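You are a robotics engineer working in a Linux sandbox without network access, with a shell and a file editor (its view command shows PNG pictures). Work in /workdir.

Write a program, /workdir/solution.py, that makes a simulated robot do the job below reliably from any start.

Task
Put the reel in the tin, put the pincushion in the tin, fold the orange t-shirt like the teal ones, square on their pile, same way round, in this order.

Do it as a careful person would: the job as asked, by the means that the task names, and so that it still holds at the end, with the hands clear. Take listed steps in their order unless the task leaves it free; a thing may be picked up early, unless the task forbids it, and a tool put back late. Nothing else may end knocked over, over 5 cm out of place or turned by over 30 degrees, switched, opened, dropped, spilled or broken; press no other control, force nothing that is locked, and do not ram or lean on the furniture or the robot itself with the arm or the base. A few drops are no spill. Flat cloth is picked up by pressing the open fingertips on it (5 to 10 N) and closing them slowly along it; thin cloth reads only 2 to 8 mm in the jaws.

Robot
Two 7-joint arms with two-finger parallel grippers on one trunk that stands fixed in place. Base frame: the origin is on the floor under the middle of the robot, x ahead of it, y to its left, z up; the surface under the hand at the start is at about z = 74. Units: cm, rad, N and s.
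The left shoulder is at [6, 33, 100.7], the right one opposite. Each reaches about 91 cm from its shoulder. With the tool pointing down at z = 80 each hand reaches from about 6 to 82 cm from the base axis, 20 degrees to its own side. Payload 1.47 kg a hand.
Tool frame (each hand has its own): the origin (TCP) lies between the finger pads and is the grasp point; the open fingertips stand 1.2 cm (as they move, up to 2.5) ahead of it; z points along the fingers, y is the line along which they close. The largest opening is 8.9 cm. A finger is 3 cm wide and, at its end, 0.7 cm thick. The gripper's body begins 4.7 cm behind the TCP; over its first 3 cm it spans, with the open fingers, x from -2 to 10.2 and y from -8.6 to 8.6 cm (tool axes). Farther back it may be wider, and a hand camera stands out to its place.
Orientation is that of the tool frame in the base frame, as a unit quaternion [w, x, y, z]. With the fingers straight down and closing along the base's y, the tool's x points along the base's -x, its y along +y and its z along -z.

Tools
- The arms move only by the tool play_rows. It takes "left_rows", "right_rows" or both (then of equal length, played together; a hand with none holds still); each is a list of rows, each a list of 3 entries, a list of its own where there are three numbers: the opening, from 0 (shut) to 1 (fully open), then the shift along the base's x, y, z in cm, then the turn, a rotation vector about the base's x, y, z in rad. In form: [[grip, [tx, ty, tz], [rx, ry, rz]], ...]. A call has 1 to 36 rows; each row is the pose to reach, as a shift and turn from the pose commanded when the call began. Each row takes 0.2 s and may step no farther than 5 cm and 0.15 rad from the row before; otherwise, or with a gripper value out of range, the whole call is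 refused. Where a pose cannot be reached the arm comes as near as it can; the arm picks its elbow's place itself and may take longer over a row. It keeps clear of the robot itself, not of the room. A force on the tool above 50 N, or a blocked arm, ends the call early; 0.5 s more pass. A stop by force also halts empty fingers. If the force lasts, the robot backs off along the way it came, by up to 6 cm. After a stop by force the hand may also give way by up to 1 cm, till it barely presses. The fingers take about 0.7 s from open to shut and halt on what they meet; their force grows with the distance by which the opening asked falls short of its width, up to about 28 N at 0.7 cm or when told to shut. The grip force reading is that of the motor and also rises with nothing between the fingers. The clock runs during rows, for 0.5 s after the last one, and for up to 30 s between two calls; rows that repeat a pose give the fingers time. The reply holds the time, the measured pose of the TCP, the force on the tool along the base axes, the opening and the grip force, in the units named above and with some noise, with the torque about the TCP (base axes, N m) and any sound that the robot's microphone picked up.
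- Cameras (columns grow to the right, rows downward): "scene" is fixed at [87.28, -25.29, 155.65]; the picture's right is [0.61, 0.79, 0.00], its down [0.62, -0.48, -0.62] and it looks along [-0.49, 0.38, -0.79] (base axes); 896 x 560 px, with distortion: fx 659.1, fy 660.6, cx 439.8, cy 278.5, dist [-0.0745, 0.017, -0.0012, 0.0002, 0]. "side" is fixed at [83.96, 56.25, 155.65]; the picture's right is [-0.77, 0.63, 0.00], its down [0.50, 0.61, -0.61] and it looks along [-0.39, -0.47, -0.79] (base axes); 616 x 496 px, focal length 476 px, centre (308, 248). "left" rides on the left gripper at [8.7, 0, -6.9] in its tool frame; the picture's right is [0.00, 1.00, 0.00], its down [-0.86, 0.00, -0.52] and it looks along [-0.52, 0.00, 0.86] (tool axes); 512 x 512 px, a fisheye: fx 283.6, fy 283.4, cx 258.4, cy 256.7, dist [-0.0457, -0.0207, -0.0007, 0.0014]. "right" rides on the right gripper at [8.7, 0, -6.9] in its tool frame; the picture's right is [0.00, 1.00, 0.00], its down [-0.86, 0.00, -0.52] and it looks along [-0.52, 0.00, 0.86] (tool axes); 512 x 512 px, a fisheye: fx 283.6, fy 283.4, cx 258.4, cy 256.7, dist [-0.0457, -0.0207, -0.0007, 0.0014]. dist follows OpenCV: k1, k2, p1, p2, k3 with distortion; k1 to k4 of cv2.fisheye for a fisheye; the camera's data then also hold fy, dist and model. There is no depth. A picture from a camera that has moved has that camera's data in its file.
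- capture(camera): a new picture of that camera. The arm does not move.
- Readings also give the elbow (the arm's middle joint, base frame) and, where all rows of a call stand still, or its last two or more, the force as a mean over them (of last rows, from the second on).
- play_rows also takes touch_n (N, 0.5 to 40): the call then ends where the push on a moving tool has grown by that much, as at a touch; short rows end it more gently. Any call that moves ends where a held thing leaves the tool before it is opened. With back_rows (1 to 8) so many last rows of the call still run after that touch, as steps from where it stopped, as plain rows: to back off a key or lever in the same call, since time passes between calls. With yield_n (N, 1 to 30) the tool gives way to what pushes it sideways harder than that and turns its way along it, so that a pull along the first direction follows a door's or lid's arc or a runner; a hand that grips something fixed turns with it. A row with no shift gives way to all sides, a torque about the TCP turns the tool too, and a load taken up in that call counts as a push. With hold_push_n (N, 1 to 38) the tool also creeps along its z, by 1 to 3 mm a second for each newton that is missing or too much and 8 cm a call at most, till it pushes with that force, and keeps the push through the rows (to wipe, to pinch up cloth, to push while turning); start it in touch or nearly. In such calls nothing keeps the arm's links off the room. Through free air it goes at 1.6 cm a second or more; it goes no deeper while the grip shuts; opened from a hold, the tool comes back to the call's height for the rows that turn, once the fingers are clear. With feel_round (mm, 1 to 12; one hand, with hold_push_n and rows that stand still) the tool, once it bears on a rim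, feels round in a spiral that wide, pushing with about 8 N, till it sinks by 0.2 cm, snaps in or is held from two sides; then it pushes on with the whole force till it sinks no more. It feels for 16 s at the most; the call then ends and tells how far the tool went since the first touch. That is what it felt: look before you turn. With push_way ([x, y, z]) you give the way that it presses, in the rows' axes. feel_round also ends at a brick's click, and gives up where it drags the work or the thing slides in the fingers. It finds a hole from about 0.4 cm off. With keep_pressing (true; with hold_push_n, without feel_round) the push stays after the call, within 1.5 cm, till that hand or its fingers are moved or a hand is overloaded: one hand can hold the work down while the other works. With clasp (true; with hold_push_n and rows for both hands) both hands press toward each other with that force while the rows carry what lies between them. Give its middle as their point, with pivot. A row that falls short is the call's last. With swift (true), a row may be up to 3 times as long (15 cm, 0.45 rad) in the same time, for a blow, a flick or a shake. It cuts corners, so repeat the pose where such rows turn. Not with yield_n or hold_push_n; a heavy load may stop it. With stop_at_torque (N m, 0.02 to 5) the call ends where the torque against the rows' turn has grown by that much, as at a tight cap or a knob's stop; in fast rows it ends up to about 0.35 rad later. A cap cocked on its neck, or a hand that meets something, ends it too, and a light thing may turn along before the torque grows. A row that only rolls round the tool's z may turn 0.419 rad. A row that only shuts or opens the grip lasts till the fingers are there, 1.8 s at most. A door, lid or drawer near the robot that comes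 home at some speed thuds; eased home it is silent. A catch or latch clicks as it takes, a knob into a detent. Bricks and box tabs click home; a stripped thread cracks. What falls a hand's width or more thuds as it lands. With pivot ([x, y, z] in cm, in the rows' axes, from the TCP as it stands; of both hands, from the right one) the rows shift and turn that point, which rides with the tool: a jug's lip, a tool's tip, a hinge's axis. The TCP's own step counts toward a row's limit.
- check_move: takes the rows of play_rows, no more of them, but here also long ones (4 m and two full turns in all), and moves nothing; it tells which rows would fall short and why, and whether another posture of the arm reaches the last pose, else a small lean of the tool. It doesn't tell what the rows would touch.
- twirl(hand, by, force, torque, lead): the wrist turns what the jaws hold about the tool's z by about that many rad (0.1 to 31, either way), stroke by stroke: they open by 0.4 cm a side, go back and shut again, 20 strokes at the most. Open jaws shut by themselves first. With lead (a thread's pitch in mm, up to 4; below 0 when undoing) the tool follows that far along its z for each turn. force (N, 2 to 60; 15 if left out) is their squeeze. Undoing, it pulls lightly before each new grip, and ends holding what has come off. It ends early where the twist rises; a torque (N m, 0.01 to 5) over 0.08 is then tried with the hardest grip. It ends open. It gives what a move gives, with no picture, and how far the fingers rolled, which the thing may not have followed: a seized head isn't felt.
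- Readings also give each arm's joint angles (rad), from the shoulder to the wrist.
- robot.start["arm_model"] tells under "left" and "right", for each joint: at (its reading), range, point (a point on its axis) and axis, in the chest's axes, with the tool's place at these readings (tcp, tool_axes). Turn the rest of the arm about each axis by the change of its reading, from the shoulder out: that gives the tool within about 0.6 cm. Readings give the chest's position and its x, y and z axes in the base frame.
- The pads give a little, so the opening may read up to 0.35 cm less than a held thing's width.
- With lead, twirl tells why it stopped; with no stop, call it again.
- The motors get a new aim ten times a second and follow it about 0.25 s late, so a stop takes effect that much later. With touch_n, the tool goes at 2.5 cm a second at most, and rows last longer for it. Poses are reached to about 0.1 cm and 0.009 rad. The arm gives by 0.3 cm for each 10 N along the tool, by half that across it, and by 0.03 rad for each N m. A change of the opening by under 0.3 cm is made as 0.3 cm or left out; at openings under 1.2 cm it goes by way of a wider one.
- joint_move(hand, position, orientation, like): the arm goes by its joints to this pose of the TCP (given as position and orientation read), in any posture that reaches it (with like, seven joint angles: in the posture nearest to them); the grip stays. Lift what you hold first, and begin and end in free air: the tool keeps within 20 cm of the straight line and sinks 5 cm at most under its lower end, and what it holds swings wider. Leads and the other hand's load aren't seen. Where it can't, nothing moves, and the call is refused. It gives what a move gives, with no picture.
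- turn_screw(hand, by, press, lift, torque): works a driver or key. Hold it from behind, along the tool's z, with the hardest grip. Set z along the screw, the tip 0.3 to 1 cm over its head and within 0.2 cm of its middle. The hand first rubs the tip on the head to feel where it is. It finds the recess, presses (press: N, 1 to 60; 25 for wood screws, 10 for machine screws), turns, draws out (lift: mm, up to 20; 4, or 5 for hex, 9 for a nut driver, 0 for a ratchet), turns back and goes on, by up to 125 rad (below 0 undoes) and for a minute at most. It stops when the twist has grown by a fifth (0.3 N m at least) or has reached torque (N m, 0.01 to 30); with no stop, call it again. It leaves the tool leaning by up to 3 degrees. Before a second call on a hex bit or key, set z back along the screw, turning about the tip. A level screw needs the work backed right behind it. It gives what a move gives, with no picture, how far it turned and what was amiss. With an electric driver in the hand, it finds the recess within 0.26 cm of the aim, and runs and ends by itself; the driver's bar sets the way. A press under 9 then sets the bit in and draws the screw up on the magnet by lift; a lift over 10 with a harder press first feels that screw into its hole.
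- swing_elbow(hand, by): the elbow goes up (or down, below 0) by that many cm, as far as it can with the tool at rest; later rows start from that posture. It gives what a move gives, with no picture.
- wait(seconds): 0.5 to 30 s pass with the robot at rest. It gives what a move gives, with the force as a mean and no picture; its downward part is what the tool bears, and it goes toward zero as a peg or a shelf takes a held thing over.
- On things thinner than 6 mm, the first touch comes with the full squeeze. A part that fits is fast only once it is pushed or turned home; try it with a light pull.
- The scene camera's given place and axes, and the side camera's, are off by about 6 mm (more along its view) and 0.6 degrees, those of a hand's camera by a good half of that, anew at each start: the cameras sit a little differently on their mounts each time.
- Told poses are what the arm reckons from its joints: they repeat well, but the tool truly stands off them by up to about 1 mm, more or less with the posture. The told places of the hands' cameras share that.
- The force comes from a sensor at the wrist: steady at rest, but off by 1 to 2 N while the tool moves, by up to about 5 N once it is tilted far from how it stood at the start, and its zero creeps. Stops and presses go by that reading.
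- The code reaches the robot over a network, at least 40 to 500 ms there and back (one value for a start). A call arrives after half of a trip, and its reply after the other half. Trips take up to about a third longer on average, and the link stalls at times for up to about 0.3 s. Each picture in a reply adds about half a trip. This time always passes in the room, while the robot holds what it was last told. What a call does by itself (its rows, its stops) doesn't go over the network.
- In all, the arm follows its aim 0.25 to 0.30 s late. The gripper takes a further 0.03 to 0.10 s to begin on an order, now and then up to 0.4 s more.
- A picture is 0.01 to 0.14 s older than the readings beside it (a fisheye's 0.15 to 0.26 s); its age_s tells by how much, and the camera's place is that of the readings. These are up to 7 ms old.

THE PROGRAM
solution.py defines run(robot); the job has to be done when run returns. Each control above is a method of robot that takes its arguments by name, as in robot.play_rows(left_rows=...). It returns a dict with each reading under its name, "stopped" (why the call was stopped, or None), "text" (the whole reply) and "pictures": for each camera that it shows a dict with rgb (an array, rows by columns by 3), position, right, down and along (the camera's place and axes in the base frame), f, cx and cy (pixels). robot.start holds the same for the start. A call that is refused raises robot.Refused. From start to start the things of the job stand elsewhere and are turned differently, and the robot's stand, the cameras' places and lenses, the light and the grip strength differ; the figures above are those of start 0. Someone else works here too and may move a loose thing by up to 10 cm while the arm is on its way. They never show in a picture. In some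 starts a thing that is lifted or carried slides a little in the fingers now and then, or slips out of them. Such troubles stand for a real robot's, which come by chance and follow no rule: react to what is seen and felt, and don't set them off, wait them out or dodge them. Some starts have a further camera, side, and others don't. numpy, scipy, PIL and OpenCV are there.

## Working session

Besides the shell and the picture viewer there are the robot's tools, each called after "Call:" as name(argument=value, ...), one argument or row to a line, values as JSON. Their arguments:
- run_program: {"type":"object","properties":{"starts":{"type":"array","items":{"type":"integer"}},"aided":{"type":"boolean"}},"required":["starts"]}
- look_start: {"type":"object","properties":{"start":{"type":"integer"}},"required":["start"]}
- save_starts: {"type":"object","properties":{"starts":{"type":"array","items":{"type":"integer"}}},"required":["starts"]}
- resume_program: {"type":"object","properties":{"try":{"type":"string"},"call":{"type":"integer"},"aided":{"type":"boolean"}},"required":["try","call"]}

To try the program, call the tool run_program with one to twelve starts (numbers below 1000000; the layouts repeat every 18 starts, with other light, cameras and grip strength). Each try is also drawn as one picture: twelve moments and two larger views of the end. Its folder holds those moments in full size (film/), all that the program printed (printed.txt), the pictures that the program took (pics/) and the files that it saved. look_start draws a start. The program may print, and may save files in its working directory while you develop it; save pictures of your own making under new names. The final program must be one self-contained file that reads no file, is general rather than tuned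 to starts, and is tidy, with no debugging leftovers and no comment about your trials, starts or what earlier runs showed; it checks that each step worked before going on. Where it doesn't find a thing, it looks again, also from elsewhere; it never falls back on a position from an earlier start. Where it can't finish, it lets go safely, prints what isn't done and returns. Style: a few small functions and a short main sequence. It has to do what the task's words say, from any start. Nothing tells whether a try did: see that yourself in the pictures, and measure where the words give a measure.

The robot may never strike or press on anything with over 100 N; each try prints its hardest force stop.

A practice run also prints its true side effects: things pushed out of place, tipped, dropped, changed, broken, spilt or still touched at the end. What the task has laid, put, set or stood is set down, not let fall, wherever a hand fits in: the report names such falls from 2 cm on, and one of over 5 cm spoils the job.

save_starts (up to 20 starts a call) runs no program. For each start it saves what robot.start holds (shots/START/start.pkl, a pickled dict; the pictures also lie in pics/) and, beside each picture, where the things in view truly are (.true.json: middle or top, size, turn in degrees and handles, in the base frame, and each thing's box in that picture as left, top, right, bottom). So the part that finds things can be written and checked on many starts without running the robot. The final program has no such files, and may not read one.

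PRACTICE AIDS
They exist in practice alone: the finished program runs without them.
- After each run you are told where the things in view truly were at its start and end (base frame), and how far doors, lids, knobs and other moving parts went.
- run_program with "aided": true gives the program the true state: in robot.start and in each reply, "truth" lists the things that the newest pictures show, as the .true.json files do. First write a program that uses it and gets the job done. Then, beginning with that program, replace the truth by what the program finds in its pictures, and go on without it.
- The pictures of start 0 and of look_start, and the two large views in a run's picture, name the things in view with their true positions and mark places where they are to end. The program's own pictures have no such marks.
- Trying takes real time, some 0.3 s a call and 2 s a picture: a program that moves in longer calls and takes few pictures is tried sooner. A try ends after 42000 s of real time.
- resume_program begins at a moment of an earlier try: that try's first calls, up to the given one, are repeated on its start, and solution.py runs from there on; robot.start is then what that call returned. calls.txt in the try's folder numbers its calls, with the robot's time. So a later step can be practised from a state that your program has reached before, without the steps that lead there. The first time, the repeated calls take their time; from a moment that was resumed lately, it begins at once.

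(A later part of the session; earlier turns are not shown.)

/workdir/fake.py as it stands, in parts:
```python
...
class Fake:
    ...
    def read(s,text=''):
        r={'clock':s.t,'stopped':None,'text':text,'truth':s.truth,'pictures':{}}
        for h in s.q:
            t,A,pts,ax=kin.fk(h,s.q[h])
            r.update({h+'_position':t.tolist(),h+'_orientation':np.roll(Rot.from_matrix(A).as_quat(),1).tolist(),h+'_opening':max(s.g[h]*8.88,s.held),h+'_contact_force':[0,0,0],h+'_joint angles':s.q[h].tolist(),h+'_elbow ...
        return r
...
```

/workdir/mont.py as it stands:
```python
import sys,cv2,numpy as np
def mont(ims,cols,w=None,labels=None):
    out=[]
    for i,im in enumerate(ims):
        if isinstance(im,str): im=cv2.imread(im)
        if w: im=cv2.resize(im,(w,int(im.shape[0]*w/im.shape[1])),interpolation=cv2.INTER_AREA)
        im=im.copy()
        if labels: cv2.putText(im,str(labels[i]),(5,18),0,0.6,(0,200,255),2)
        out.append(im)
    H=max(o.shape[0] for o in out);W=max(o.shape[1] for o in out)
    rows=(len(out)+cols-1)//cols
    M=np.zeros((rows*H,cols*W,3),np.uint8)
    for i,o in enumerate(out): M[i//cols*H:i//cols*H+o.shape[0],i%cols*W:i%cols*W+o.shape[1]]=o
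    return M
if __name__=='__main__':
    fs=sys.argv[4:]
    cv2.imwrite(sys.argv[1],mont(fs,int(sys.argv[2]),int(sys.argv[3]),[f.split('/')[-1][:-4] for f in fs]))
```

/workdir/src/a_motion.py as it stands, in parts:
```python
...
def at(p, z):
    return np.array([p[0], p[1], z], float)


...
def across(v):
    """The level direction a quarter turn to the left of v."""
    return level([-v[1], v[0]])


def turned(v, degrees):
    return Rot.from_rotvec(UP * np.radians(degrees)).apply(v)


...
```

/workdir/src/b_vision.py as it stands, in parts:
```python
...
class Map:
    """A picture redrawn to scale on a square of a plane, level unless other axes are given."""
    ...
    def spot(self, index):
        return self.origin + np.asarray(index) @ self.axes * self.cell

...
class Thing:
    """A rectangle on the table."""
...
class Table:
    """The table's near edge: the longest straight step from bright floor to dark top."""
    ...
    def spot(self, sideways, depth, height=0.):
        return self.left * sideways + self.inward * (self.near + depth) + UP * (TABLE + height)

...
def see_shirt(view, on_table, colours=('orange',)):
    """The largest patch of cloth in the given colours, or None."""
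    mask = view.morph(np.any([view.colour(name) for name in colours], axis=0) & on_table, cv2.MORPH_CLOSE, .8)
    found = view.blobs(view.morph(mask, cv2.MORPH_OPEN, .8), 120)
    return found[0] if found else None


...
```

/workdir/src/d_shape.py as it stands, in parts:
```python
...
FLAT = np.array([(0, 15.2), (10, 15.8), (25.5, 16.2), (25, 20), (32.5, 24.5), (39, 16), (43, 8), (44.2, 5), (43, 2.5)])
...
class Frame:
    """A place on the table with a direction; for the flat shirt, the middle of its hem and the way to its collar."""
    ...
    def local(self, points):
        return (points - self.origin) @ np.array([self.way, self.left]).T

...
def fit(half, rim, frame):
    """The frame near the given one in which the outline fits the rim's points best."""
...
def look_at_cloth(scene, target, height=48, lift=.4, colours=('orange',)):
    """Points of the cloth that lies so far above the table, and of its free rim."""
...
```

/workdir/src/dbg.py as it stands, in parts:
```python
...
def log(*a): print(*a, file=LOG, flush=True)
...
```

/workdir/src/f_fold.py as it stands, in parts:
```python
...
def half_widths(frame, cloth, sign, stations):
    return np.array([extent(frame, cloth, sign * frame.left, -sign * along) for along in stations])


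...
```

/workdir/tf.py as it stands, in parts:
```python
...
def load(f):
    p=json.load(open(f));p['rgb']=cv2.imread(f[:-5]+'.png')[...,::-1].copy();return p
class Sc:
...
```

```bash
cd /workdir; cat > tneck.py <<'E'
"""neck and hem displacement (in the flat frame) over the side folds"""
from tf import *
for d in sum([sorted(glob.glob('runs/'+p)) for p in sys.argv[1:]],[]):
    fs=sorted(glob.glob(d+'/c[0-9]*t.json'));M={f:json.load(open(f)) for f in fs}
    flat=[f for f in fs if 'lay_out' in ' '.join(M[f]['who'])][-1:]
    if not flat or not M[flat[0]]['truth']: continue
    T=M[flat[0]]['truth'];oc=np.array(T['own_corners']);h=(oc[0]+oc[1])/2;tf=Frame(h,np.array(T['neck'])-h)
    sides=re.findall(r'M side \[([^\]]*)\]',open(d+'/log.txt').read())[:2]
    o=[f for f in fs if f>flat[0] and M[f]['truth'] and re.search('see_strip|fold_sides',' '.join(M[f]['who']))][:2]
    print(d[5:],sides,*[ (tf.local(np.array(M[f]['truth']['neck']))-tf.local(np.array(T['neck']))).round(1) for f in o], 'S', tf.local(oc[2:]).round(0).tolist())
E
python3 tneck.py '016_*' '018_*' '019_*'
```

```text
016_start0 ['30.0,-23.8', '30.0,24.7'] [-0.1 -0.1] [-0.1 -0.1] S [[32.0, 24.0], [33.0, -22.0]]
016_start1 ['29.5,-23.0', '30.0,19.9'] [-0.3 -3.4] [-1.9 -2.7] S [[28.0, 18.0], [29.0, -18.0]]
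016_start14 ['31.0,-24.6', '30.0,18.4'] [-0.1 -0.5] [-1.8 -0.1] S [[30.0, 16.0], [33.0, -23.0]]
016_start15 ['31.5,-22.0', '30.0,21.7'] [-0.1  0.1] [-0.4  0.3] S [[30.0, 19.0], [29.0, -18.0]]
016_start16 ['30.0,-22.8', '30.0,23.4'] [-0.3 -0.1] [-2.2 -0.7] S [[30.0, 20.0], [31.0, -21.0]]
016_start2 ['30.5,-19.4', '30.0,18.3'] [-0.1 -0.4] [-0.4 -0.3] S [[32.0, 16.0], [33.0, -15.0]]
016_start4 ['30.0,-19.2', '30.0,18.6'] [-0.  -3.5] [-2.2 -4.6] S [[27.0, 18.0], [30.0, -14.0]]
016_start5 ['30.0,-22.1', '30.5,24.9'] [-0.2  0.2] [-1.7 -0.5] S [[32.0, 23.0], [29.0, -18.0]]
016_start6 ['30.0,-21.7', '30.0,23.2'] [-0.3 -1.2] [-0.4 -1.2] S [[31.0, 20.0], [33.0, -21.0]]
016_start7 ['30.0,-22.6', '31.0,24.0'] [-0.8 -1.8] [-2.9  0.2] S [[32.0, 24.0], [29.0, -20.0]]
016_start8 ['31.5,-24.4', '33.0,25.3'] [-0.5  0.8] [-0.4  0.6] S [[34.0, 24.0], [33.0, -24.0]]
016_start9 ['30.5,-22.5', '30.5,24.5'] [-0.1 -0.5] [-1.3 -0.3] S [[33.0, 24.0], [32.0, -20.0]]
018_start38 ['30.0,-22.0', '30.0,19.7'] [0.3 0.4] [0.3 0.4] S [[31.0, 15.0], [31.0, -16.0]]
018_start40 ['30.0,-19.5', '30.0,18.6'] [ 0.1 -0.1] [-1.8 -1.2] S [[29.0, 18.0], [30.0, -16.0]]
018_start41 ['29.5,-22.8', '30.0,20.8'] [ 0.  -2.2] [-0.2 -1.9] S [[33.0, 20.0], [30.0, -17.0]]
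018_start42 ['30.0,-24.1', '30.5,20.7'] [ 0.  -3.3] [-0.9 -3.6] S [[30.0, 19.0], [31.0, -22.0]]
018_start44 ['32.0,-25.1', '30.0,21.2'] [-0.1  0. ] [-0.9 -0.2] S [[30.0, 21.0], [33.0, -24.0]]
018_start45 ['30.0,-23.3', '30.0,23.9'] [ 0.1 -0. ] [ 0.1 -0. ] S [[31.0, 23.0], [33.0, -21.0]]
018_start46 ['30.0,-19.8', '30.0,21.0'] [ 0.2 -2.6] [-0.6 -2.5] S [[31.0, 16.0], [34.0, -18.0]]
018_start48 ['30.0,-23.0', '30.0,23.2'] [ 0.1 -2.8] [-0.8 -2.7] S [[31.0, 23.0], [29.0, -19.0]]
018_start49 ['30.0,-23.2', '31.5,24.9'] [ 0.1 -0.5] [-0.  -0.4] S [[35.0, 24.0], [30.0, -19.0]]
018_start50 ['31.5,-24.7', '32.0,25.1'] [ 0.1 -2.1] [-0.1 -2.4] S [[34.0, 24.0], [33.0, -23.0]]
018_start52 ['31.0,-23.5', '30.0,20.1'] [-0.  -1.8] [-1.6 -0.1] S [[29.0, 18.0], [32.0, -21.0]]
018_start53 ['30.0,-23.1', '30.0,20.0'] [-0.1 -0.1] [-0.6 -0.8] S [[31.0, 18.0], [32.0, -21.0]]
019_start54 ['32.0,-23.0', '32.5,25.2'] [-0.1  0.1] [-2.2  1.2] S [[34.0, 25.0], [34.0, -22.0]]
019_start55 ['32.5,-25.0', '32.5,25.2'] [-0.  -0.1] [-1.9  0.5] S [[33.0, 24.0], [34.0, -24.0]]
019_start56 ['32.0,-22.5', '30.0,19.3'] [-0.1  0.8] [-0.8  0.8] S [[29.0, 18.0], [33.0, -22.0]]
019_start57 ['33.0,-24.7', '35.0,20.6'] [-0.2 -0.7] [-0.2 -0.4] S [[37.0, 15.0], [33.0, -23.0]]
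019_start58 ['30.0,-19.9', '31.5,20.6'] [ 0.1 -3.9] [-2.8 -4.8] S [[30.0, 18.0], [31.0, -16.0]]
019_start59 ['30.5,-23.2', '33.5,24.2'] [-0.1 -0.8] [-0.4 -0.8] S [[34.0, 23.0], [34.0, -23.0]]
019_start61 ['32.5,-23.8', '30.0,21.5'] [-0.1  0.5] [-0.1  0.5] S [[30.0, 22.0], [34.0, -22.0]]
019_start64 ['30.0,-22.9', '33.5,19.2'] [-0.6 -2.8] [-0.9 -1.5] S [[37.0, 15.0], [33.0, -22.0]]
019_start65 ['30.0,-20.7', '30.0,20.0'] [ 0.2 -1.9] [-1.4 -2.5] S [[31.0, 17.0], [31.0, -16.0]]
019_start67 ['32.5,-24.7', '31.0,21.1'] [-0.  -0.2] [-0.  -0.1] S [[32.0, 24.0], [34.0, -23.0]]
019_start69 ['33.0,-21.6', '32.5,25.2'] [-0.5 -0.1] [-0.5 -0.1] S [[34.0, 24.0], [33.0, -18.0]]
```

```bash
cd /workdir; for d in 023_start74 019_start56 019_start58 019_start65 023_start84; do echo == $d; grep -E "lay_by_hem|^M lanes" runs/$d/log.txt | sed -E 's/ F\[[^]]*\]//g; s/ r=[0-9]+//; s/ e=-?[0-9]+//g' | cut -c1-250; done; python3 - <<'E'
import pickle,numpy as np
L=pickle.load(open('/workdir/layouts.pkl','rb'))
for i in (2,4,11): print(i,L[i])
E
```

```text
== 023_start74
M lanes t80 (s10.9 d46.0 a-180) (s41.9 d26.0 a-90) 0.0
#89 play_ 18 ['pinch:1018', 'lay_by_hem:1205'] t=163.4 L[62.9,-23.8,81.5] o=4.65 q=[0.6,1.1,0.3,1.1,-0.7,0.5,0.5] R[45.0,-49.0,81.4] o=4.71 q=[-0.1,0.1,-0.3,2.4,0.1,0.6,0.2]
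#90 play_ 3 ['pinch:1020', 'lay_by_hem:1205'] t=164.7 L[63.0,-23.8,76.9] o=4.68 q=[0.6,1.2,0.3,1.0,-0.7,0.4,0.5] R[45.1,-49.0,76.5] o=4.77 q=[-0.1,0.2,-0.3,2.4,0.2,0.5,0.2]
#91 play_ 4 ['pinch:1025', 'lay_by_hem:1205'] t=166.1 L[61.6,-25.5,77.0] o=0.25 q=[0.6,1.2,0.3,1.0,-0.7,0.4,0.6] R[46.4,-47.4,76.7] o=0.31 q=[-0.1,0.3,-0.2,2.4,0.1,0.5,0.2]
#92 play_ 28 ['lay_by_hem:1213', 'lay_out:1245'] t=173.4 L[39.2,-41.8,120.9] o=0.19 q=[1.0,0.6,0.3,1.2,-0.4,0.2,2.2] R[58.3,-61.8,122.1] o=0.28 q=[-0.2,0.3,-0.4,1.0,0.2,1.5,-1.4]
#93 play_ 18 ['lay_by_hem:1214', 'lay_out:1245'] t=178.5 L[69.5,-12.8,77.4] o=0.19 q=[0.5,1.1,0.3,1.0,-0.4,0.6,1.6] R[87.9,-31.9,77.4] o=0.28 q=[0.1,1.2,-0.2,1.1,0.4,0.3,-1.0]
#94 play_ 5 ['let_go:1038', 'lay_by_hem:1215'] t=180.9 L[69.5,-12.8,87.2] o=4.37 q=[0.5,1.0,0.3,1.0,-0.3,0.8,1.6] R[87.8,-31.8,87.2] o=4.4 q=[0.2,1.0,-0.2,1.1,0.4,0.4,-1.0]
== 019_start56
M lanes t95 (s11.5 d46.0 a-180) (s42.5 d26.0 a-90) 0.0
#89 play_ 17 ['pinch:1009', 'lay_by_hem:1196'] t=194.0 L[62.9,-23.3,81.7] o=4.67 q=[0.6,1.1,0.3,1.1,-0.5,0.5,0.4] R[44.0,-47.4,81.4] o=4.73 q=[-0.0,0.1,-0.4,2.5,0.0,0.6,0.3]
#90 play_ 3 ['pinch:1011', 'lay_by_hem:1196'] t=195.5 L[62.9,-23.4,76.8] o=4.76 q=[0.6,1.2,0.3,1.0,-0.6,0.5,0.4] R[44.3,-47.2,76.5] o=4.73 q=[-0.0,0.2,-0.3,2.5,0.1,0.5,0.2]
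#91 play_ 4 ['pinch:1016', 'lay_by_hem:1196'] t=197.2 L[61.6,-25.0,77.0] o=0.35 q=[0.6,1.2,0.3,1.0,-0.6,0.5,0.4] R[45.7,-45.6,76.7] o=0.41 q=[0.1,0.2,-0.3,2.4,0.2,0.5,0.3]
#92 play_ 28 ['lay_by_hem:1204', 'lay_out:1236'] t=203.9 L[39.1,-41.0,120.8] o=0.35 q=[1.0,0.6,0.3,1.2,-0.4,0.2,2.2] R[58.4,-61.2,122.1] o=0.32 q=[-0.1,0.3,-0.5,1.0,0.2,1.5,-1.4]
#93 play_ 18 ['lay_by_hem:1205', 'lay_out:1236'] t=209.3 L[69.8,-12.1,77.4] o=0.35 q=[0.5,1.1,0.2,1.0,-0.3,0.7,1.6] R[87.8,-31.1,77.3] o=0.32 q=[0.2,1.2,-0.2,1.1,0.5,0.3,-1.1]
#94 play_ 5 ['let_go:1029', 'lay_by_hem:1206'] t=211.9 L[69.8,-12.0,87.0] o=4.35 q=[0.5,1.0,0.3,1.0,-0.3,0.8,1.5] R[87.8,-31.1,87.3] o=4.41 q=[0.2,1.0,-0.3,1.1,0.4,0.4,-1.0]
== 019_start58
M lanes t98 (s7.7 d46.0 a-180) (s38.7 d24.0 a-90) 0.0
#99 play_ 18 ['pinch:1009', 'lay_by_hem:1196'] t=189.8 L[63.4,-26.0,81.5] o=4.68 q=[0.6,1.1,0.3,1.1,-0.8,0.1,0.7] R[47.6,-53.0,81.3] o=4.76 q=[0.1,0.3,-0.6,2.3,0.2,0.7,0.0]
#100 play_ 3 ['pinch:1011', 'lay_by_hem:1196'] t=191.2 L[63.6,-26.1,77.0] o=4.68 q=[0.6,1.2,0.2,1.1,-0.7,0.1,0.7] R[47.7,-53.0,76.6] o=4.76 q=[0.1,0.4,-0.5,2.3,0.3,0.6,-0.1]
#101 play_ 4 ['pinch:1016', 'lay_by_hem:1196'] t=192.8 L[62.0,-28.0,76.8] o=0.2 q=[0.6,1.3,0.2,1.0,-0.8,0.1,0.8] R[49.0,-51.3,76.8] o=0.4 q=[0.1,0.4,-0.5,2.2,0.3,0.6,-0.0]
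#102 play_ 27 ['lay_by_hem:1204', 'lay_out:1236'] t=199.2 L[39.0,-43.2,121.2] o=0.2 q=[1.0,0.7,0.2,1.1,-0.5,0.0,2.3] R[58.9,-64.8,122.1] o=0.36 q=[-0.0,0.4,-0.7,1.1,0.3,1.4,-1.5]
#103 play_ 18 ['lay_by_hem:1205', 'lay_out:1236'] t=203.7 L[69.4,-15.4,77.3] o=0.2 q=[0.5,1.2,0.3,1.0,-0.5,0.5,1.7] R[88.0,-34.2,77.3] o=0.36 q=[0.2,1.2,-0.3,1.0,0.7,0.3,-1.2]
#104 play_ 5 ['let_go:1029', 'lay_by_hem:1206'] t=206.2 L[69.3,-15.4,87.1] o=4.36 q=[0.4,1.0,0.4,1.0,-0.4,0.7,1.7] R[88.0,-34.2,87.3] o=4.36 q=[0.2,1.0,-0.4,1.1,0.6,0.4,-1.2]
== 019_start65
M lanes t83 (s7.9 d46.0 a-180) (s40.9 d26.0 a-90) 0.0
#101 play_ 18 ['pinch:1009', 'lay_by_hem:1196'] t=177.8 L[60.9,-25.7,81.2] o=4.71 q=[0.6,1.1,0.3,1.1,-0.8,0.4,0.6] R[42.8,-50.5,81.3] o=4.71 q=[-0.1,0.1,-0.3,2.5,0.0,0.6,0.2]
#102 play_ 3 ['pinch:1011', 'lay_by_hem:1196'] t=179.1 L[61.2,-25.8,76.9] o=4.77 q=[0.6,1.2,0.3,1.1,-0.9,0.4,0.7] R[42.9,-50.5,76.6] o=4.71 q=[-0.1,0.2,-0.3,2.5,0.1,0.5,0.1]
#103 play_ 4 ['pinch:1016', 'lay_by_hem:1196'] t=180.5 L[59.6,-27.5,77.0] o=0.32 q=[0.7,1.2,0.3,1.1,-0.9,0.4,0.7] R[44.4,-48.8,76.7] o=0.32 q=[-0.1,0.2,-0.3,2.5,0.1,0.5,0.2]
#104 play_ 28 ['lay_by_hem:1204', 'lay_out:1236'] t=187.0 L[38.8,-42.2,121.0] o=0.29 q=[0.9,0.7,0.4,1.1,-0.6,0.2,2.3] R[58.2,-62.1,122.1] o=0.29 q=[-0.2,0.3,-0.4,1.0,0.2,1.5,-1.4]
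#105 play_ 18 ['lay_by_hem:1205', 'lay_out:1236'] t=191.4 L[69.3,-12.7,77.4] o=0.29 q=[0.4,1.1,0.4,1.0,-0.5,0.7,1.6] R[87.5,-31.6,77.3] o=0.29 q=[0.1,1.2,-0.2,1.1,0.4,0.3,-1.0]
#106 play_ 5 ['let_go:1029', 'lay_by_hem:1206'] t=193.9 L[69.2,-12.8,87.1] o=4.45 q=[0.4,1.0,0.4,1.0,-0.4,0.8,1.6] R[87.5,-31.7,87.3] o=4.35 q=[0.2,1.0,-0.2,1.1,0.4,0.4,-1.0]
== 023_start84
M lanes t102 (s2.0 d46.0 a180) (s2.0 d46.0 a180) 0.0
#74 play_ 14 ['pinch:1018', 'lay_by_hem:1205'] t=156.9 L[62.5,20.6,81.4] o=4.72 q=[0.2,0.5,-0.0,1.8,0.0,0.8,0.4] R[67.8,-9.4,81.5] o=4.64 q=[0.0,0.9,0.5,1.3,-0.5,1.1,0.4]
#75 play_ 3 ['pinch:1020', 'lay_by_hem:1205'] t=158.5 L[62.5,20.5,76.6] o=4.75 q=[0.2,0.6,-0.0,1.8,0.0,0.7,0.4] R[67.8,-9.5,76.6] o=4.68 q=[0.0,1.0,0.5,1.3,-0.5,1.0,0.4]
#76 play_ 4 ['pinch:1025', 'lay_by_hem:1205'] t=160.3 L[63.1,18.5,76.8] o=0.36 q=[0.3,0.6,-0.0,1.7,0.0,0.8,0.4] R[67.5,-7.4,76.7] o=0.36 q=[0.1,1.0,0.5,1.2,-0.5,1.0,0.5]
#77 play_ 16 ['lay_by_hem:1213', 'lay_out:1245'] t=164.5 L[43.0,15.1,121.7] o=0.32 q=[0.4,-0.1,0.1,1.4,0.0,1.8,0.4] R[43.0,-11.1,121.7] o=0.32 q=[-0.2,-0.0,0.7,1.3,0.0,1.8,0.5]
#78 play_ 19 ['lay_by_hem:1214', 'lay_out:1245'] t=169.4 L[85.0,15.5,77.3] o=0.32 q=[0.2,1.1,0.0,1.1,-0.0,0.3,0.2] R[84.8,-11.6,77.3] o=0.32 q=[0.0,1.2,0.3,1.0,-0.7,0.3,0.6]
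#79 play_ 5 ['let_go:1038', 'lay_by_hem:1215'] t=171.5 L[84.9,15.5,86.6] o=4.39 q=[0.2,1.0,0.0,1.1,-0.0,0.5,0.2] R[84.9,-11.6,86.7] o=4.45 q=[0.0,1.0,0.4,1.1,-0.6,0.4,0.6]
2 {'inward': array([ 0.74314483, -0.66913061,  0.        ]), 'near': np.float64(47.25), 'tin': (array([ 76.4, -19. ,  75.7]), array([-0.89100652,  0.4539905 ,  0.        ]), 14, 11), 'pile': (array([ 43.4, -75.6,  77.1]), array([ 0.25881905, -0.96592583,  0.        ]), 22.9, 18.9)}
4 {'inward': array([ 0.72537437, -0.68835458,  0.        ]), 'near': np.float64(51.75), 'tin': (array([ 74.6, -16.7,  75.7]), array([0.99862953, 0.05233596, 0.        ]), 14, 11), 'pile': (array([ 46.5, -79.6,  77.1]), array([ 0.34202014, -0.93969262,  0.        ]), 22.9, 18.9)}
11 {'inward': array([ 0.74314483, -0.66913061,  0.        ]), 'near': np.float64(46.25), 'tin': (array([ 71.3, -22.1,  75.7]), array([-0.8660254,  0.5      ,  0.       ]), 14, 11), 'pile': (array([ 37.5, -73.2,  77.1]), array([ 0.60181502, -0.79863551,  0.        ]), 22.9, 18.9)}
```

```bash
cd /workdir; cat > flats.py <<'E'
"""flats.py out patterns : last flat picture of each run, hem up"""
from tf import *
ims=[];labs=[]
for d in sum([sorted(glob.glob('runs/'+p)) for p in sys.argv[2:]],[]):
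    fs=sorted(glob.glob(d+'/c[0-9]*t.json'));ms=[f for f in fs if 'lay_out' in ' '.join(json.load(open(f))['who'])]
    m=re.findall(r'M flat t\d+ \w+ \(s(\S+) d(\S+) a(\S+)\)',open(d+'/log.txt').read())
    if not m: continue
    s,dd,a=map(float,m[-1]);o=L[int(d.split('start')[1])%18];fr=Frame(across(o['inward'])*s+o['inward']*(o['near']+dd),turned(o['inward'],a))
    p=load(ms[-1]);v=Map(p,at(fr.spot(24),74.6),27,.25,rows=fr.way,columns=fr.left);ims.append(v.rgb[...,::-1].copy());labs.append(d[5:].replace('start','')+' L%d'%(int(d.split('start')[1])%18))
cv2.imwrite(sys.argv[1],mont(ims,6,None,labs))
E
python3 flats.py view/a.png '019_*' '023_*'
```

```text
(no output)
```

View /workdir/view/a.png

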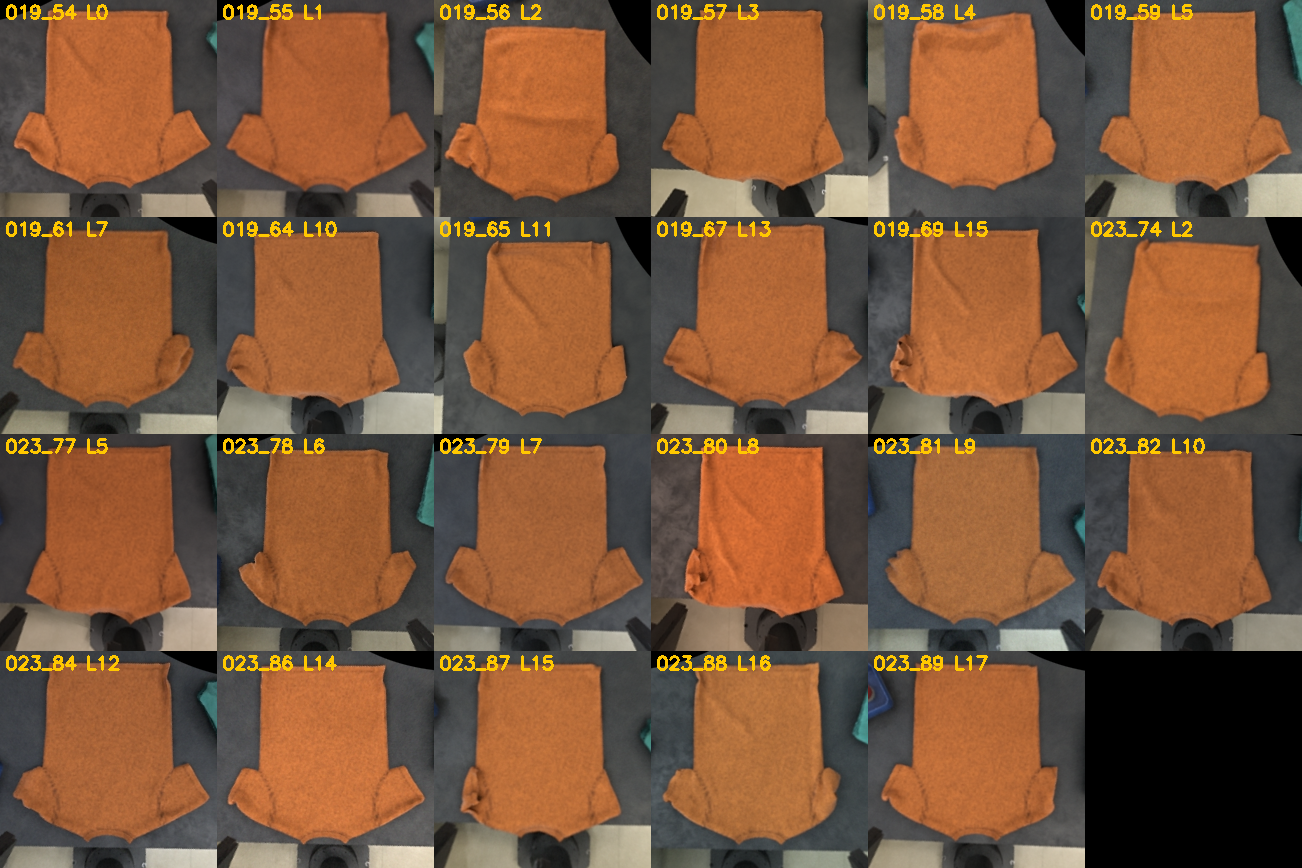

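```bash
cd /workdir; cat > tf3.py <<'E'
"""tf3.py out patterns : flat picture with fit, then the strips in the same frame (unaided runs too)"""
from tf import *
ims=[];labs=[]
for d in sum([sorted(glob.glob('runs/'+p)) for p in sys.argv[2:]],[]):
    fs=sorted(glob.glob(d+'/c[0-9]*t.json'));W={f:' '.join(json.load(open(f))['who']) for f in fs};ms=[f for f in fs if 'lay_out' in W[f]]
    m=re.findall(r'M flat t\d+ \w+ \(s(\S+) d(\S+) a(\S+)\)',open(d+'/log.txt').read())
    s,dd,a=map(float,m[-1]);o=L[int(d.split('start')[1])%18];fr=Frame(across(o['inward'])*s+o['inward']*(o['near']+dd),turned(o['inward'],a))
    p=load(ms[-1]);sc=Sc();sc.picture=p;tb=sc.table=Table.__new__(Table);tb.inward=o['inward'];tb.left=across(tb.inward);tb.near=o['near'];sc.last={'tin':Thing(np.array([0,0,0.]),tb.inward,1,1)}
    cloth,rim=look_at_cloth(sc,fr.spot(22));fr=fit(FLAT,rim,fr)
    for f in [ms[-1]]+[f for f in fs if 'see_strip' in W[f]][:2]:
        v=Map(load(f),at(fr.spot(22),74.5),27,.16,rows=fr.way,columns=fr.left);im=v.rgb[...,::-1].copy()
        px=lambda q:tuple(((np.array(q)-v.origin)@v.axes.T/v.cell).astype(int)[::-1].tolist())
        cv2.polylines(im,[np.array([px(fr.spot(*q)) for q in np.concatenate([FLAT,FLAT[::-1]*(1,-1)])])],True,(255,255,255),1)
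        for y in(-9,0,9):cv2.line(im,px(fr.spot(40,y)),px(fr.spot(48,y)),(255,255,255),1)
        ims.append(im);labs.append(d[5:].replace('start',''))
cv2.imwrite(sys.argv[1],mont(ims,3,None,labs))
E
python3 tf3.py view/a.png 023_start74 019_start69 019_start58
```

```text
(no output)
```

View /workdir/view/a.png

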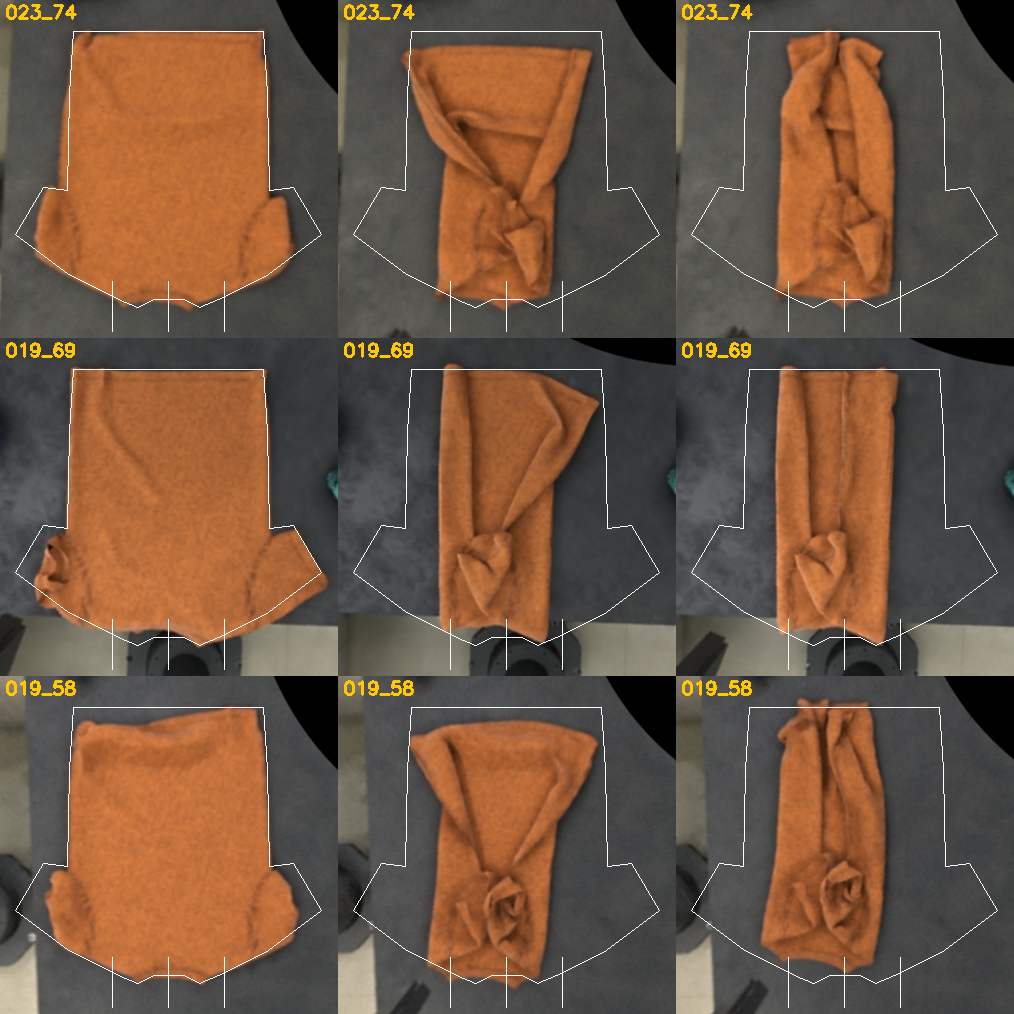

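```bash
cd /workdir; cat > tcr.py <<'E'
from tf import *
for d in sum([sorted(glob.glob('runs/'+p)) for p in sys.argv[1:]],[]):
    t=open(d+'/log.txt').read()
    fl=re.findall(r'M flat t\d+ True \(s\S+ d(\S+) a(\S+)\) (\S+)',t);sd=re.findall(r'M side \[([^\]]*)\]',t)[:2];st=re.findall(r'M strip t\d+ \([^)]*\) (\S+) (\S+) L \S+ (\S+)',t)
    if not fl or not st: continue
    gr=re.findall(r'M grip True \[([\d.]+)\]',t)[:2]
    F=np.array(eval(fl[-1][2]));wp,wm,T=map(lambda x:np.array(eval(x)),st[-1])
    print(d[5:].replace('start',''),'d',fl[-1][0],'neck0 %+.1f'%F[4,1],'| -',sd[0],gr[0],'S3',F[3],'c %.1f'%(wm[4]+T[4,1]),'end %+.1f'%(T[3,1]-T[4,1]),'| +',sd[1],gr[1],'S2',F[2],'c %.1f'%(wp[4]-T[4,1]),'end %+.1f'%(T[2,1]-T[4,1]),'| off %+.1f'%(T[4,1]-(wp[4]-wm[4])/2))
E
python3 tcr.py '018_*' '019_*'
```

```text
018_38 d 26.9 neck0 -2.1 | - 30.0,-22.0 0.36 S3 [ 32.  -17.5] c 7.4 end -1.4 | + 30.0,19.7 0.24 S2 [33.7 13.1] c 10.9 end +7.5 | off -1.7
018_40 d 22.5 neck0 -1.5 | - 30.0,-19.5 0.44 S3 [ 30.6 -16.8] c 6.5 end -4.3 | + 30.0,18.6 0.28 S2 [30.6 16.9] c 10.8 end +6.4 | off -2.1
018_41 d 41.3 neck0 -0.4 | - 29.5,-22.8 0.29 S3 [ 30.4 -17.6] c 9.2 end -1.8 | + 30.0,20.8 0.48 S2 [33.8 19.6] c 9.0 end +0.9 | off +0.1
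018_42 d 45.6 neck0 -0.3 | - 30.0,-24.1 0.16 S3 [ 31.7 -22.1] c 9.6 end +1.3 | + 30.5,20.7 0.51 S2 [31.1 18.8] c 9.0 end +0.8 | off +0.3
018_44 d 43.1 neck0 -0.9 | - 32.0,-25.1 0.29 S3 [ 34.  -24.5] c 6.8 end +8.3 | + 30.0,21.2 0.29 S2 [31.  20.5] c 11.3 end -0.7 | off -2.2
018_45 d 44.9 neck0 -0.1 | - 30.0,-23.3 0.32 S3 [ 33.3 -21.6] c 8.9 end +4.6 | + 30.0,23.9 0.24 S2 [31.4 22.8] c 9.1 end -4.3 | off -0.1
018_46 d 41.2 neck0 +0.2 | - 30.0,-19.8 0.44 S3 [ 34.5 -17.8] c 10.6 end -0.2 | + 30.0,21.0 0.48 S2 [31.3 15.6] c 9.1 end +3.6 | off +0.7
018_48 d 45.8 neck0 +0.1 | - 30.0,-23.0 0.24 S3 [ 30.1 -18.9] c 9.9 end -0.1 | + 30.0,23.2 0.32 S2 [31.6 23. ] c 9.4 end -2.7 | off +0.3
018_49 d 45.2 neck0 -0.4 | - 30.0,-23.2 0.44 S3 [ 30.2 -19.1] c 8.2 end +1.9 | + 31.5,24.9 0.24 S2 [34.  23.4] c 9.6 end -4.9 | off -0.7
018_50 d 45.6 neck0 -0.3 | - 31.5,-24.7 0.28 S3 [ 34.7 -23.6] c 6.8 end +7.8 | + 32.0,25.1 0.24 S2 [34.7 24.1] c 9.6 end -3.8 | off -1.4
018_52 d 45.7 neck0 -0.2 | - 31.0,-23.5 0.36 S3 [ 33.1 -21.2] c 8.6 end +4.7 | + 30.0,20.1 0.44 S2 [30.1 18.1] c 9.0 end +1.5 | off -0.2
018_53 d 45.7 neck0 -1.3 | - 30.0,-23.1 0.43 S3 [ 32.1 -22.2] c 7.1 end +7.3 | + 30.0,20.0 0.27 S2 [32.1 16.7] c 11.3 end +2.9 | off -2.1
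019_54 d 46.0 neck0 -0.1 | - 32.0,-23.0 0.4 S3 [ 34.3 -22.5] c 8.4 end +5.1 | + 32.5,25.2 0.28 S2 [34.3 24.4] c 9.3 end -5.5 | off -0.4
019_55 d 45.6 neck0 +0.5 | - 32.5,-25.0 0.23 S3 [ 34.3 -23.4] c 9.7 end +4.8 | + 32.5,25.2 0.33 S2 [34.3 25. ] c 7.9 end -6.9 | off +0.9
019_56 d 26.2 neck0 -0.4 | - 32.0,-22.5 0.35 S3 [ 35.  -22.3] c 9.0 end +5.1 | + 30.0,19.3 0.52 S2 [32.  17.5] c 8.6 end -1.0 | off +0.2
019_57 d 40.2 neck0 +0.8 | - 33.0,-24.7 0.18 S3 [ 34.1 -22.4] c 10.6 end +3.8 | + 35.0,20.6 0.44 S2 [37.7 16.2] c 7.8 end +1.3 | off +1.4
019_58 d 25.3 neck0 -0.1 | - 30.0,-19.9 0.48 S3 [ 32.3 -16. ] c 8.9 end -2.7 | + 31.5,20.6 0.36 S2 [31.8 17.9] c 9.5 end +2.9 | off -0.3
019_59 d 40.8 neck0 +0.1 | - 30.5,-23.2 0.36 S3 [ 34.7 -22.9] c 8.8 end +4.0 | + 33.5,24.2 0.36 S2 [34.5 23.4] c 9.2 end -6.1 | off -0.2
019_61 d 46.2 neck0 -0.2 | - 32.5,-23.8 0.37 S3 [ 34.9 -22.6] c 8.6 end +5.3 | + 30.0,21.5 0.48 S2 [30.9 21.7] c 9.0 end -4.5 | off -0.2
019_64 d 40.1 neck0 +0.4 | - 30.0,-22.9 0.41 S3 [ 34.4 -21.2] c 10.0 end +3.2 | + 33.5,19.2 0.61 S2 [38.6 15.5] c 7.2 end +3.6 | off +1.4
019_65 d 26.4 neck0 -0.5 | - 30.0,-20.7 0.32 S3 [ 31.9 -16.1] c 8.5 end -2.2 | + 30.0,20.0 0.36 S2 [32.7 16.3] c 9.2 end +5.0 | off -0.3
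019_67 d 45.0 neck0 +0.6 | - 32.5,-24.7 0.2 S3 [ 34.4 -22.7] c 9.9 end +4.7 | + 31.0,21.1 0.44 S2 [32.6 24. ] c 8.5 end -0.3 | off +0.7
019_69 d 40.8 neck0 -0.0 | - 33.0,-21.6 0.2 S3 [ 34.4 -18.3] c 11.2 end +2.5 | + 32.5,25.2 0.24 S2 [35.1 24.3] c 6.5 end -7.3 | off +2.4
```

```bash
cd /workdir; cat > tf4.py <<'E'
from tf import *
R=[]
for d in sum([sorted(glob.glob('runs/'+p)) for p in sys.argv[1:]],[]):
    fs=sorted(glob.glob(d+'/c[0-9]*t.json'));W={f:' '.join(json.load(open(f))['who']) for f in fs};ms=[f for f in fs if 'lay_out' in W[f]]
    m=re.findall(r'M flat t\d+ True \(s(\S+) d(\S+) a(\S+)\)',open(d+'/log.txt').read())
    if not m: continue
    s,dd,a=map(float,m[-1]);o=L[int(d.split('start')[1])%18];fr=Frame(across(o['inward'])*s+o['inward']*(o['near']+dd),turned(o['inward'],a))
    p=load(ms[-1]);sc=Sc();sc.picture=p;tb=sc.table=Table.__new__(Table);tb.inward=o['inward'];tb.left=across(tb.inward);tb.near=o['near'];sc.last={'tin':Thing(np.array([0,0,0.]),tb.inward,1,1)}
    cloth,rim=look_at_cloth(sc,fr.spot(22));fr=fit(FLAT,rim,fr);T=p['truth']
    neck=fr.local(np.array(T['neck']))[1] if T else np.nan
    hw=[half_widths(fr,cloth,sg,[2,10,20,22]) for sg in(1,-1)];mid=(hw[0]-hw[1])/2
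    v=Map(p,at(fr.spot(36),74.4),16,.1,rows=fr.way,columns=fr.left);m=see_shirt(v,v.seen);q=fr.local(v.points[m])
    sides=np.arange(-11,11.01,.25);prof=np.array([q[np.abs(q[:,1]-y)<.15,0].max() for y in sides])
    def cost(c):
        t=np.interp(np.abs(sides-c),FLAT[::-1,1][:4],FLAT[::-1,0][:4]);e=prof-t;e-=np.polyval(np.polyfit(sides,e,1),sides);return e.std()
    cs=np.arange(-3,3.01,.1);k=np.argmin([cost(c) for c in cs])
    R.append([neck,cs[k],cost(cs[k]),*mid,dd]);print(d[5:].replace('start',''),'d%.0f'%dd,'neck %+.1f collar %+.1f (%.2f)'%tuple(R[-1][:3]),'mids',mid.round(1))
R=np.array(R);R=R[~np.isnan(R[:,0])];print(R[:,0].std(),(R[:,0]-R[:,1]).std(),(R[:,0]-R[:,1]).mean())
E
python3 tf4.py '016_*' '017_*' '018_*' '019_*' '023_*'
```

```text
016_0 d45 neck +0.6 collar +0.2 (0.15) mids [-0.1 -0.   0.2  0.2]
016_1 d46 neck +0.5 collar +0.2 (0.16) mids [ 0.1 -0.   0.1  0. ]
016_14 d45 neck +0.2 collar -0.1 (0.25) mids [-0.1  0.1 -0.   0.1]
016_15 d41 neck +0.0 collar +0.1 (0.20) mids [ 0.  -0.1 -0.   0. ]
016_16 d46 neck +0.3 collar +0.0 (0.14) mids [-0.1 -0.   0.2  0.2]
016_2 d26 neck +0.3 collar -0.1 (0.25) mids [ 0.2 -0.1  0.   0.1]
016_4 d22 neck +0.1 collar +0.1 (0.34) mids [ 0.6 -0.  -0.  -0. ]
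016_5 d41 neck +0.2 collar -0.1 (0.17) mids [ 0.1  0.  -0.1 -0. ]
016_6 d45 neck +0.5 collar -0.1 (0.17) mids [-0.1  0.1 -0.1 -0.2]
016_7 d46 neck -0.1 collar -0.2 (0.14) mids [-0.3 -0.  -0.1 -0.2]
016_8 d39 neck +0.3 collar -1.3 (0.58) mids [-0.  -0.   0.1 -0. ]
016_9 d45 neck +0.3 collar +0.0 (0.12) mids [-0.2 -0.1 -0.   0.1]
017_18 d45 neck +0.1 collar +0.2 (0.22) mids [-0.  -0.1  0.   0.1]
017_19 d45 neck +0.4 collar +0.0 (0.23) mids [ 0.1 -0.   0.   0. ]
017_20 d26 neck -0.4 collar -0.4 (0.36) mids [ 0.2 -0.  -0.1 -0. ]
017_21 d44 neck -0.3 collar -0.2 (0.19) mids [-0.1 -0.  -0.1 -0.1]
017_22 d23 neck -0.2 collar -0.2 (0.15) mids [ 0.3 -0.1 -0.2 -0.2]
017_23 d41 neck +0.8 collar -0.6 (0.44) mids [ 0.1 -0.1  0.1  0.1]
017_24 d46 neck -0.5 collar -0.2 (0.13) mids [-0.  -0.1 -0.1 -0. ]
017_25 d45 neck +1.1 collar +0.1 (0.14) mids [ 0.1  0.1 -0.   0.1]
017_27 d45 neck +0.3 collar -0.1 (0.19) mids [-0.  -0.  -0.2 -0.2]
017_29 d26 neck -0.6 collar -0.6 (0.29) mids [ 0.1  0.2 -0.2 -0.3]
017_33 d41 neck -0.3 collar -0.4 (0.21) mids [-0.   0.  -0.1  0. ]
017_34 d46 neck -0.1 collar -2.1 (0.40) mids [ 0.1 -0.  -0.  -0.1]
018_38 d27 neck -1.3 collar -1.1 (0.16) mids [ 0.1 -0.  -0.4 -0.5]
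018_40 d22 neck -0.3 collar +0.2 (0.32) mids [ 0.6 -0.  -0.1 -0.1]
018_41 d41 neck +0.2 collar +0.2 (0.19) mids [-0.1  0.1 -0.1 -0. ]
018_42 d46 neck +0.3 collar -0.2 (0.16) mids [-0.2  0.  -0.  -0. ]
018_44 d43 neck -0.4 collar +0.5 (0.25) mids [0.1 0.  0.1 0.2]
018_45 d45 neck +0.0 collar +0.0 (0.16) mids [-0.2  0.1  0.2  0.2]
018_46 d41 neck +0.2 collar +3.0 (0.35) mids [-0.5 -0.1  0.2  0.2]
018_48 d46 neck +0.2 collar +0.1 (0.20) mids [ 0.  -0.  -0.1 -0. ]
018_49 d45 neck -0.3 collar -0.2 (0.14) mids [-0.2 -0.  -0.1 -0.1]
018_50 d46 neck -0.1 collar +0.0 (0.21) mids [-0.1 -0.  -0.   0. ]
018_52 d46 neck -0.0 collar -0.1 (0.15) mids [-0.5 -0.   0.   0. ]
018_53 d46 neck -0.4 collar -0.3 (0.12) mids [ 0.   0.1 -0.  -0.1]
019_54 d46 neck -0.1 collar -0.1 (0.17) mids [-0.2  0.1 -0.  -0.1]
019_55 d46 neck +0.6 collar +0.1 (0.20) mids [ 0.2 -0.   0.  -0.1]
019_56 d26 neck -0.2 collar -0.5 (0.27) mids [-0.  -0.1 -0.  -0. ]
019_57 d40 neck +0.8 collar -1.1 (0.41) mids [0.2 0.  0.  0. ]
019_58 d25 neck -0.0 collar -0.1 (0.30) mids [-0.  -0.2 -0.   0.1]
019_59 d41 neck +0.1 collar +0.1 (0.27) mids [ 0.1  0.  -0.1 -0.1]
019_61 d46 neck -0.1 collar +0.0 (0.14) mids [-0.1  0.1  0.  -0. ]
019_64 d40 neck +0.4 collar -0.5 (0.28) mids [-0.1  0.  -0.  -0.1]
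019_65 d26 neck -0.5 collar -0.5 (0.21) mids [ 0.2 -0.  -0.2 -0.1]
019_67 d45 neck +0.5 collar +0.3 (0.20) mids [ 0.1 -0.1 -0.1 -0. ]
019_69 d41 neck +0.0 collar -0.9 (0.32) mids [-0.2  0.  -0.2 -0.2]
023_74 d26 neck +nan collar -2.1 (0.21) mids [-0.3 -0.2 -0.7 -0.8]
023_77 d40 neck +nan collar -0.4 (0.35) mids [ 0.1 -0.   0.  -0.1]
023_78 d46 neck +nan collar +0.0 (0.15) mids [ 0.  -0.  -0.1 -0.1]
023_79 d46 neck +nan collar +0.0 (0.16) mids [ 0.2  0.  -0.1 -0. ]
023_80 d40 neck +nan collar -0.1 (0.32) mids [-0.1 -0.1  0.   0.1]
023_81 d46 neck +nan collar +0.1 (0.14) mids [-0.1 -0.2 -0.   0. ]
023_82 d42 neck +nan collar -0.2 (0.19) mids [ 0.1  0.  -0.1 -0.1]
023_84 d46 neck +nan collar +0.0 (0.18) mids [ 0.  -0.  -0.2 -0.2]
023_86 d46 neck +nan collar +0.0 (0.15) mids [-0.1  0.  -0.1 -0. ]
023_87 d41 neck +nan collar -0.3 (0.33) mids [ 0.1 -0.1 -0.1 -0.1]
023_88 d46 neck +nan collar +0.1 (0.14) mids [ 0.1  0.  -0.  -0. ]
023_89 d46 neck +nan collar +0.1 (0.15) mids [0.1 0.1 0.1 0.1]
0.42444806973263866 0.712017767899838 0.21007136603000753
```

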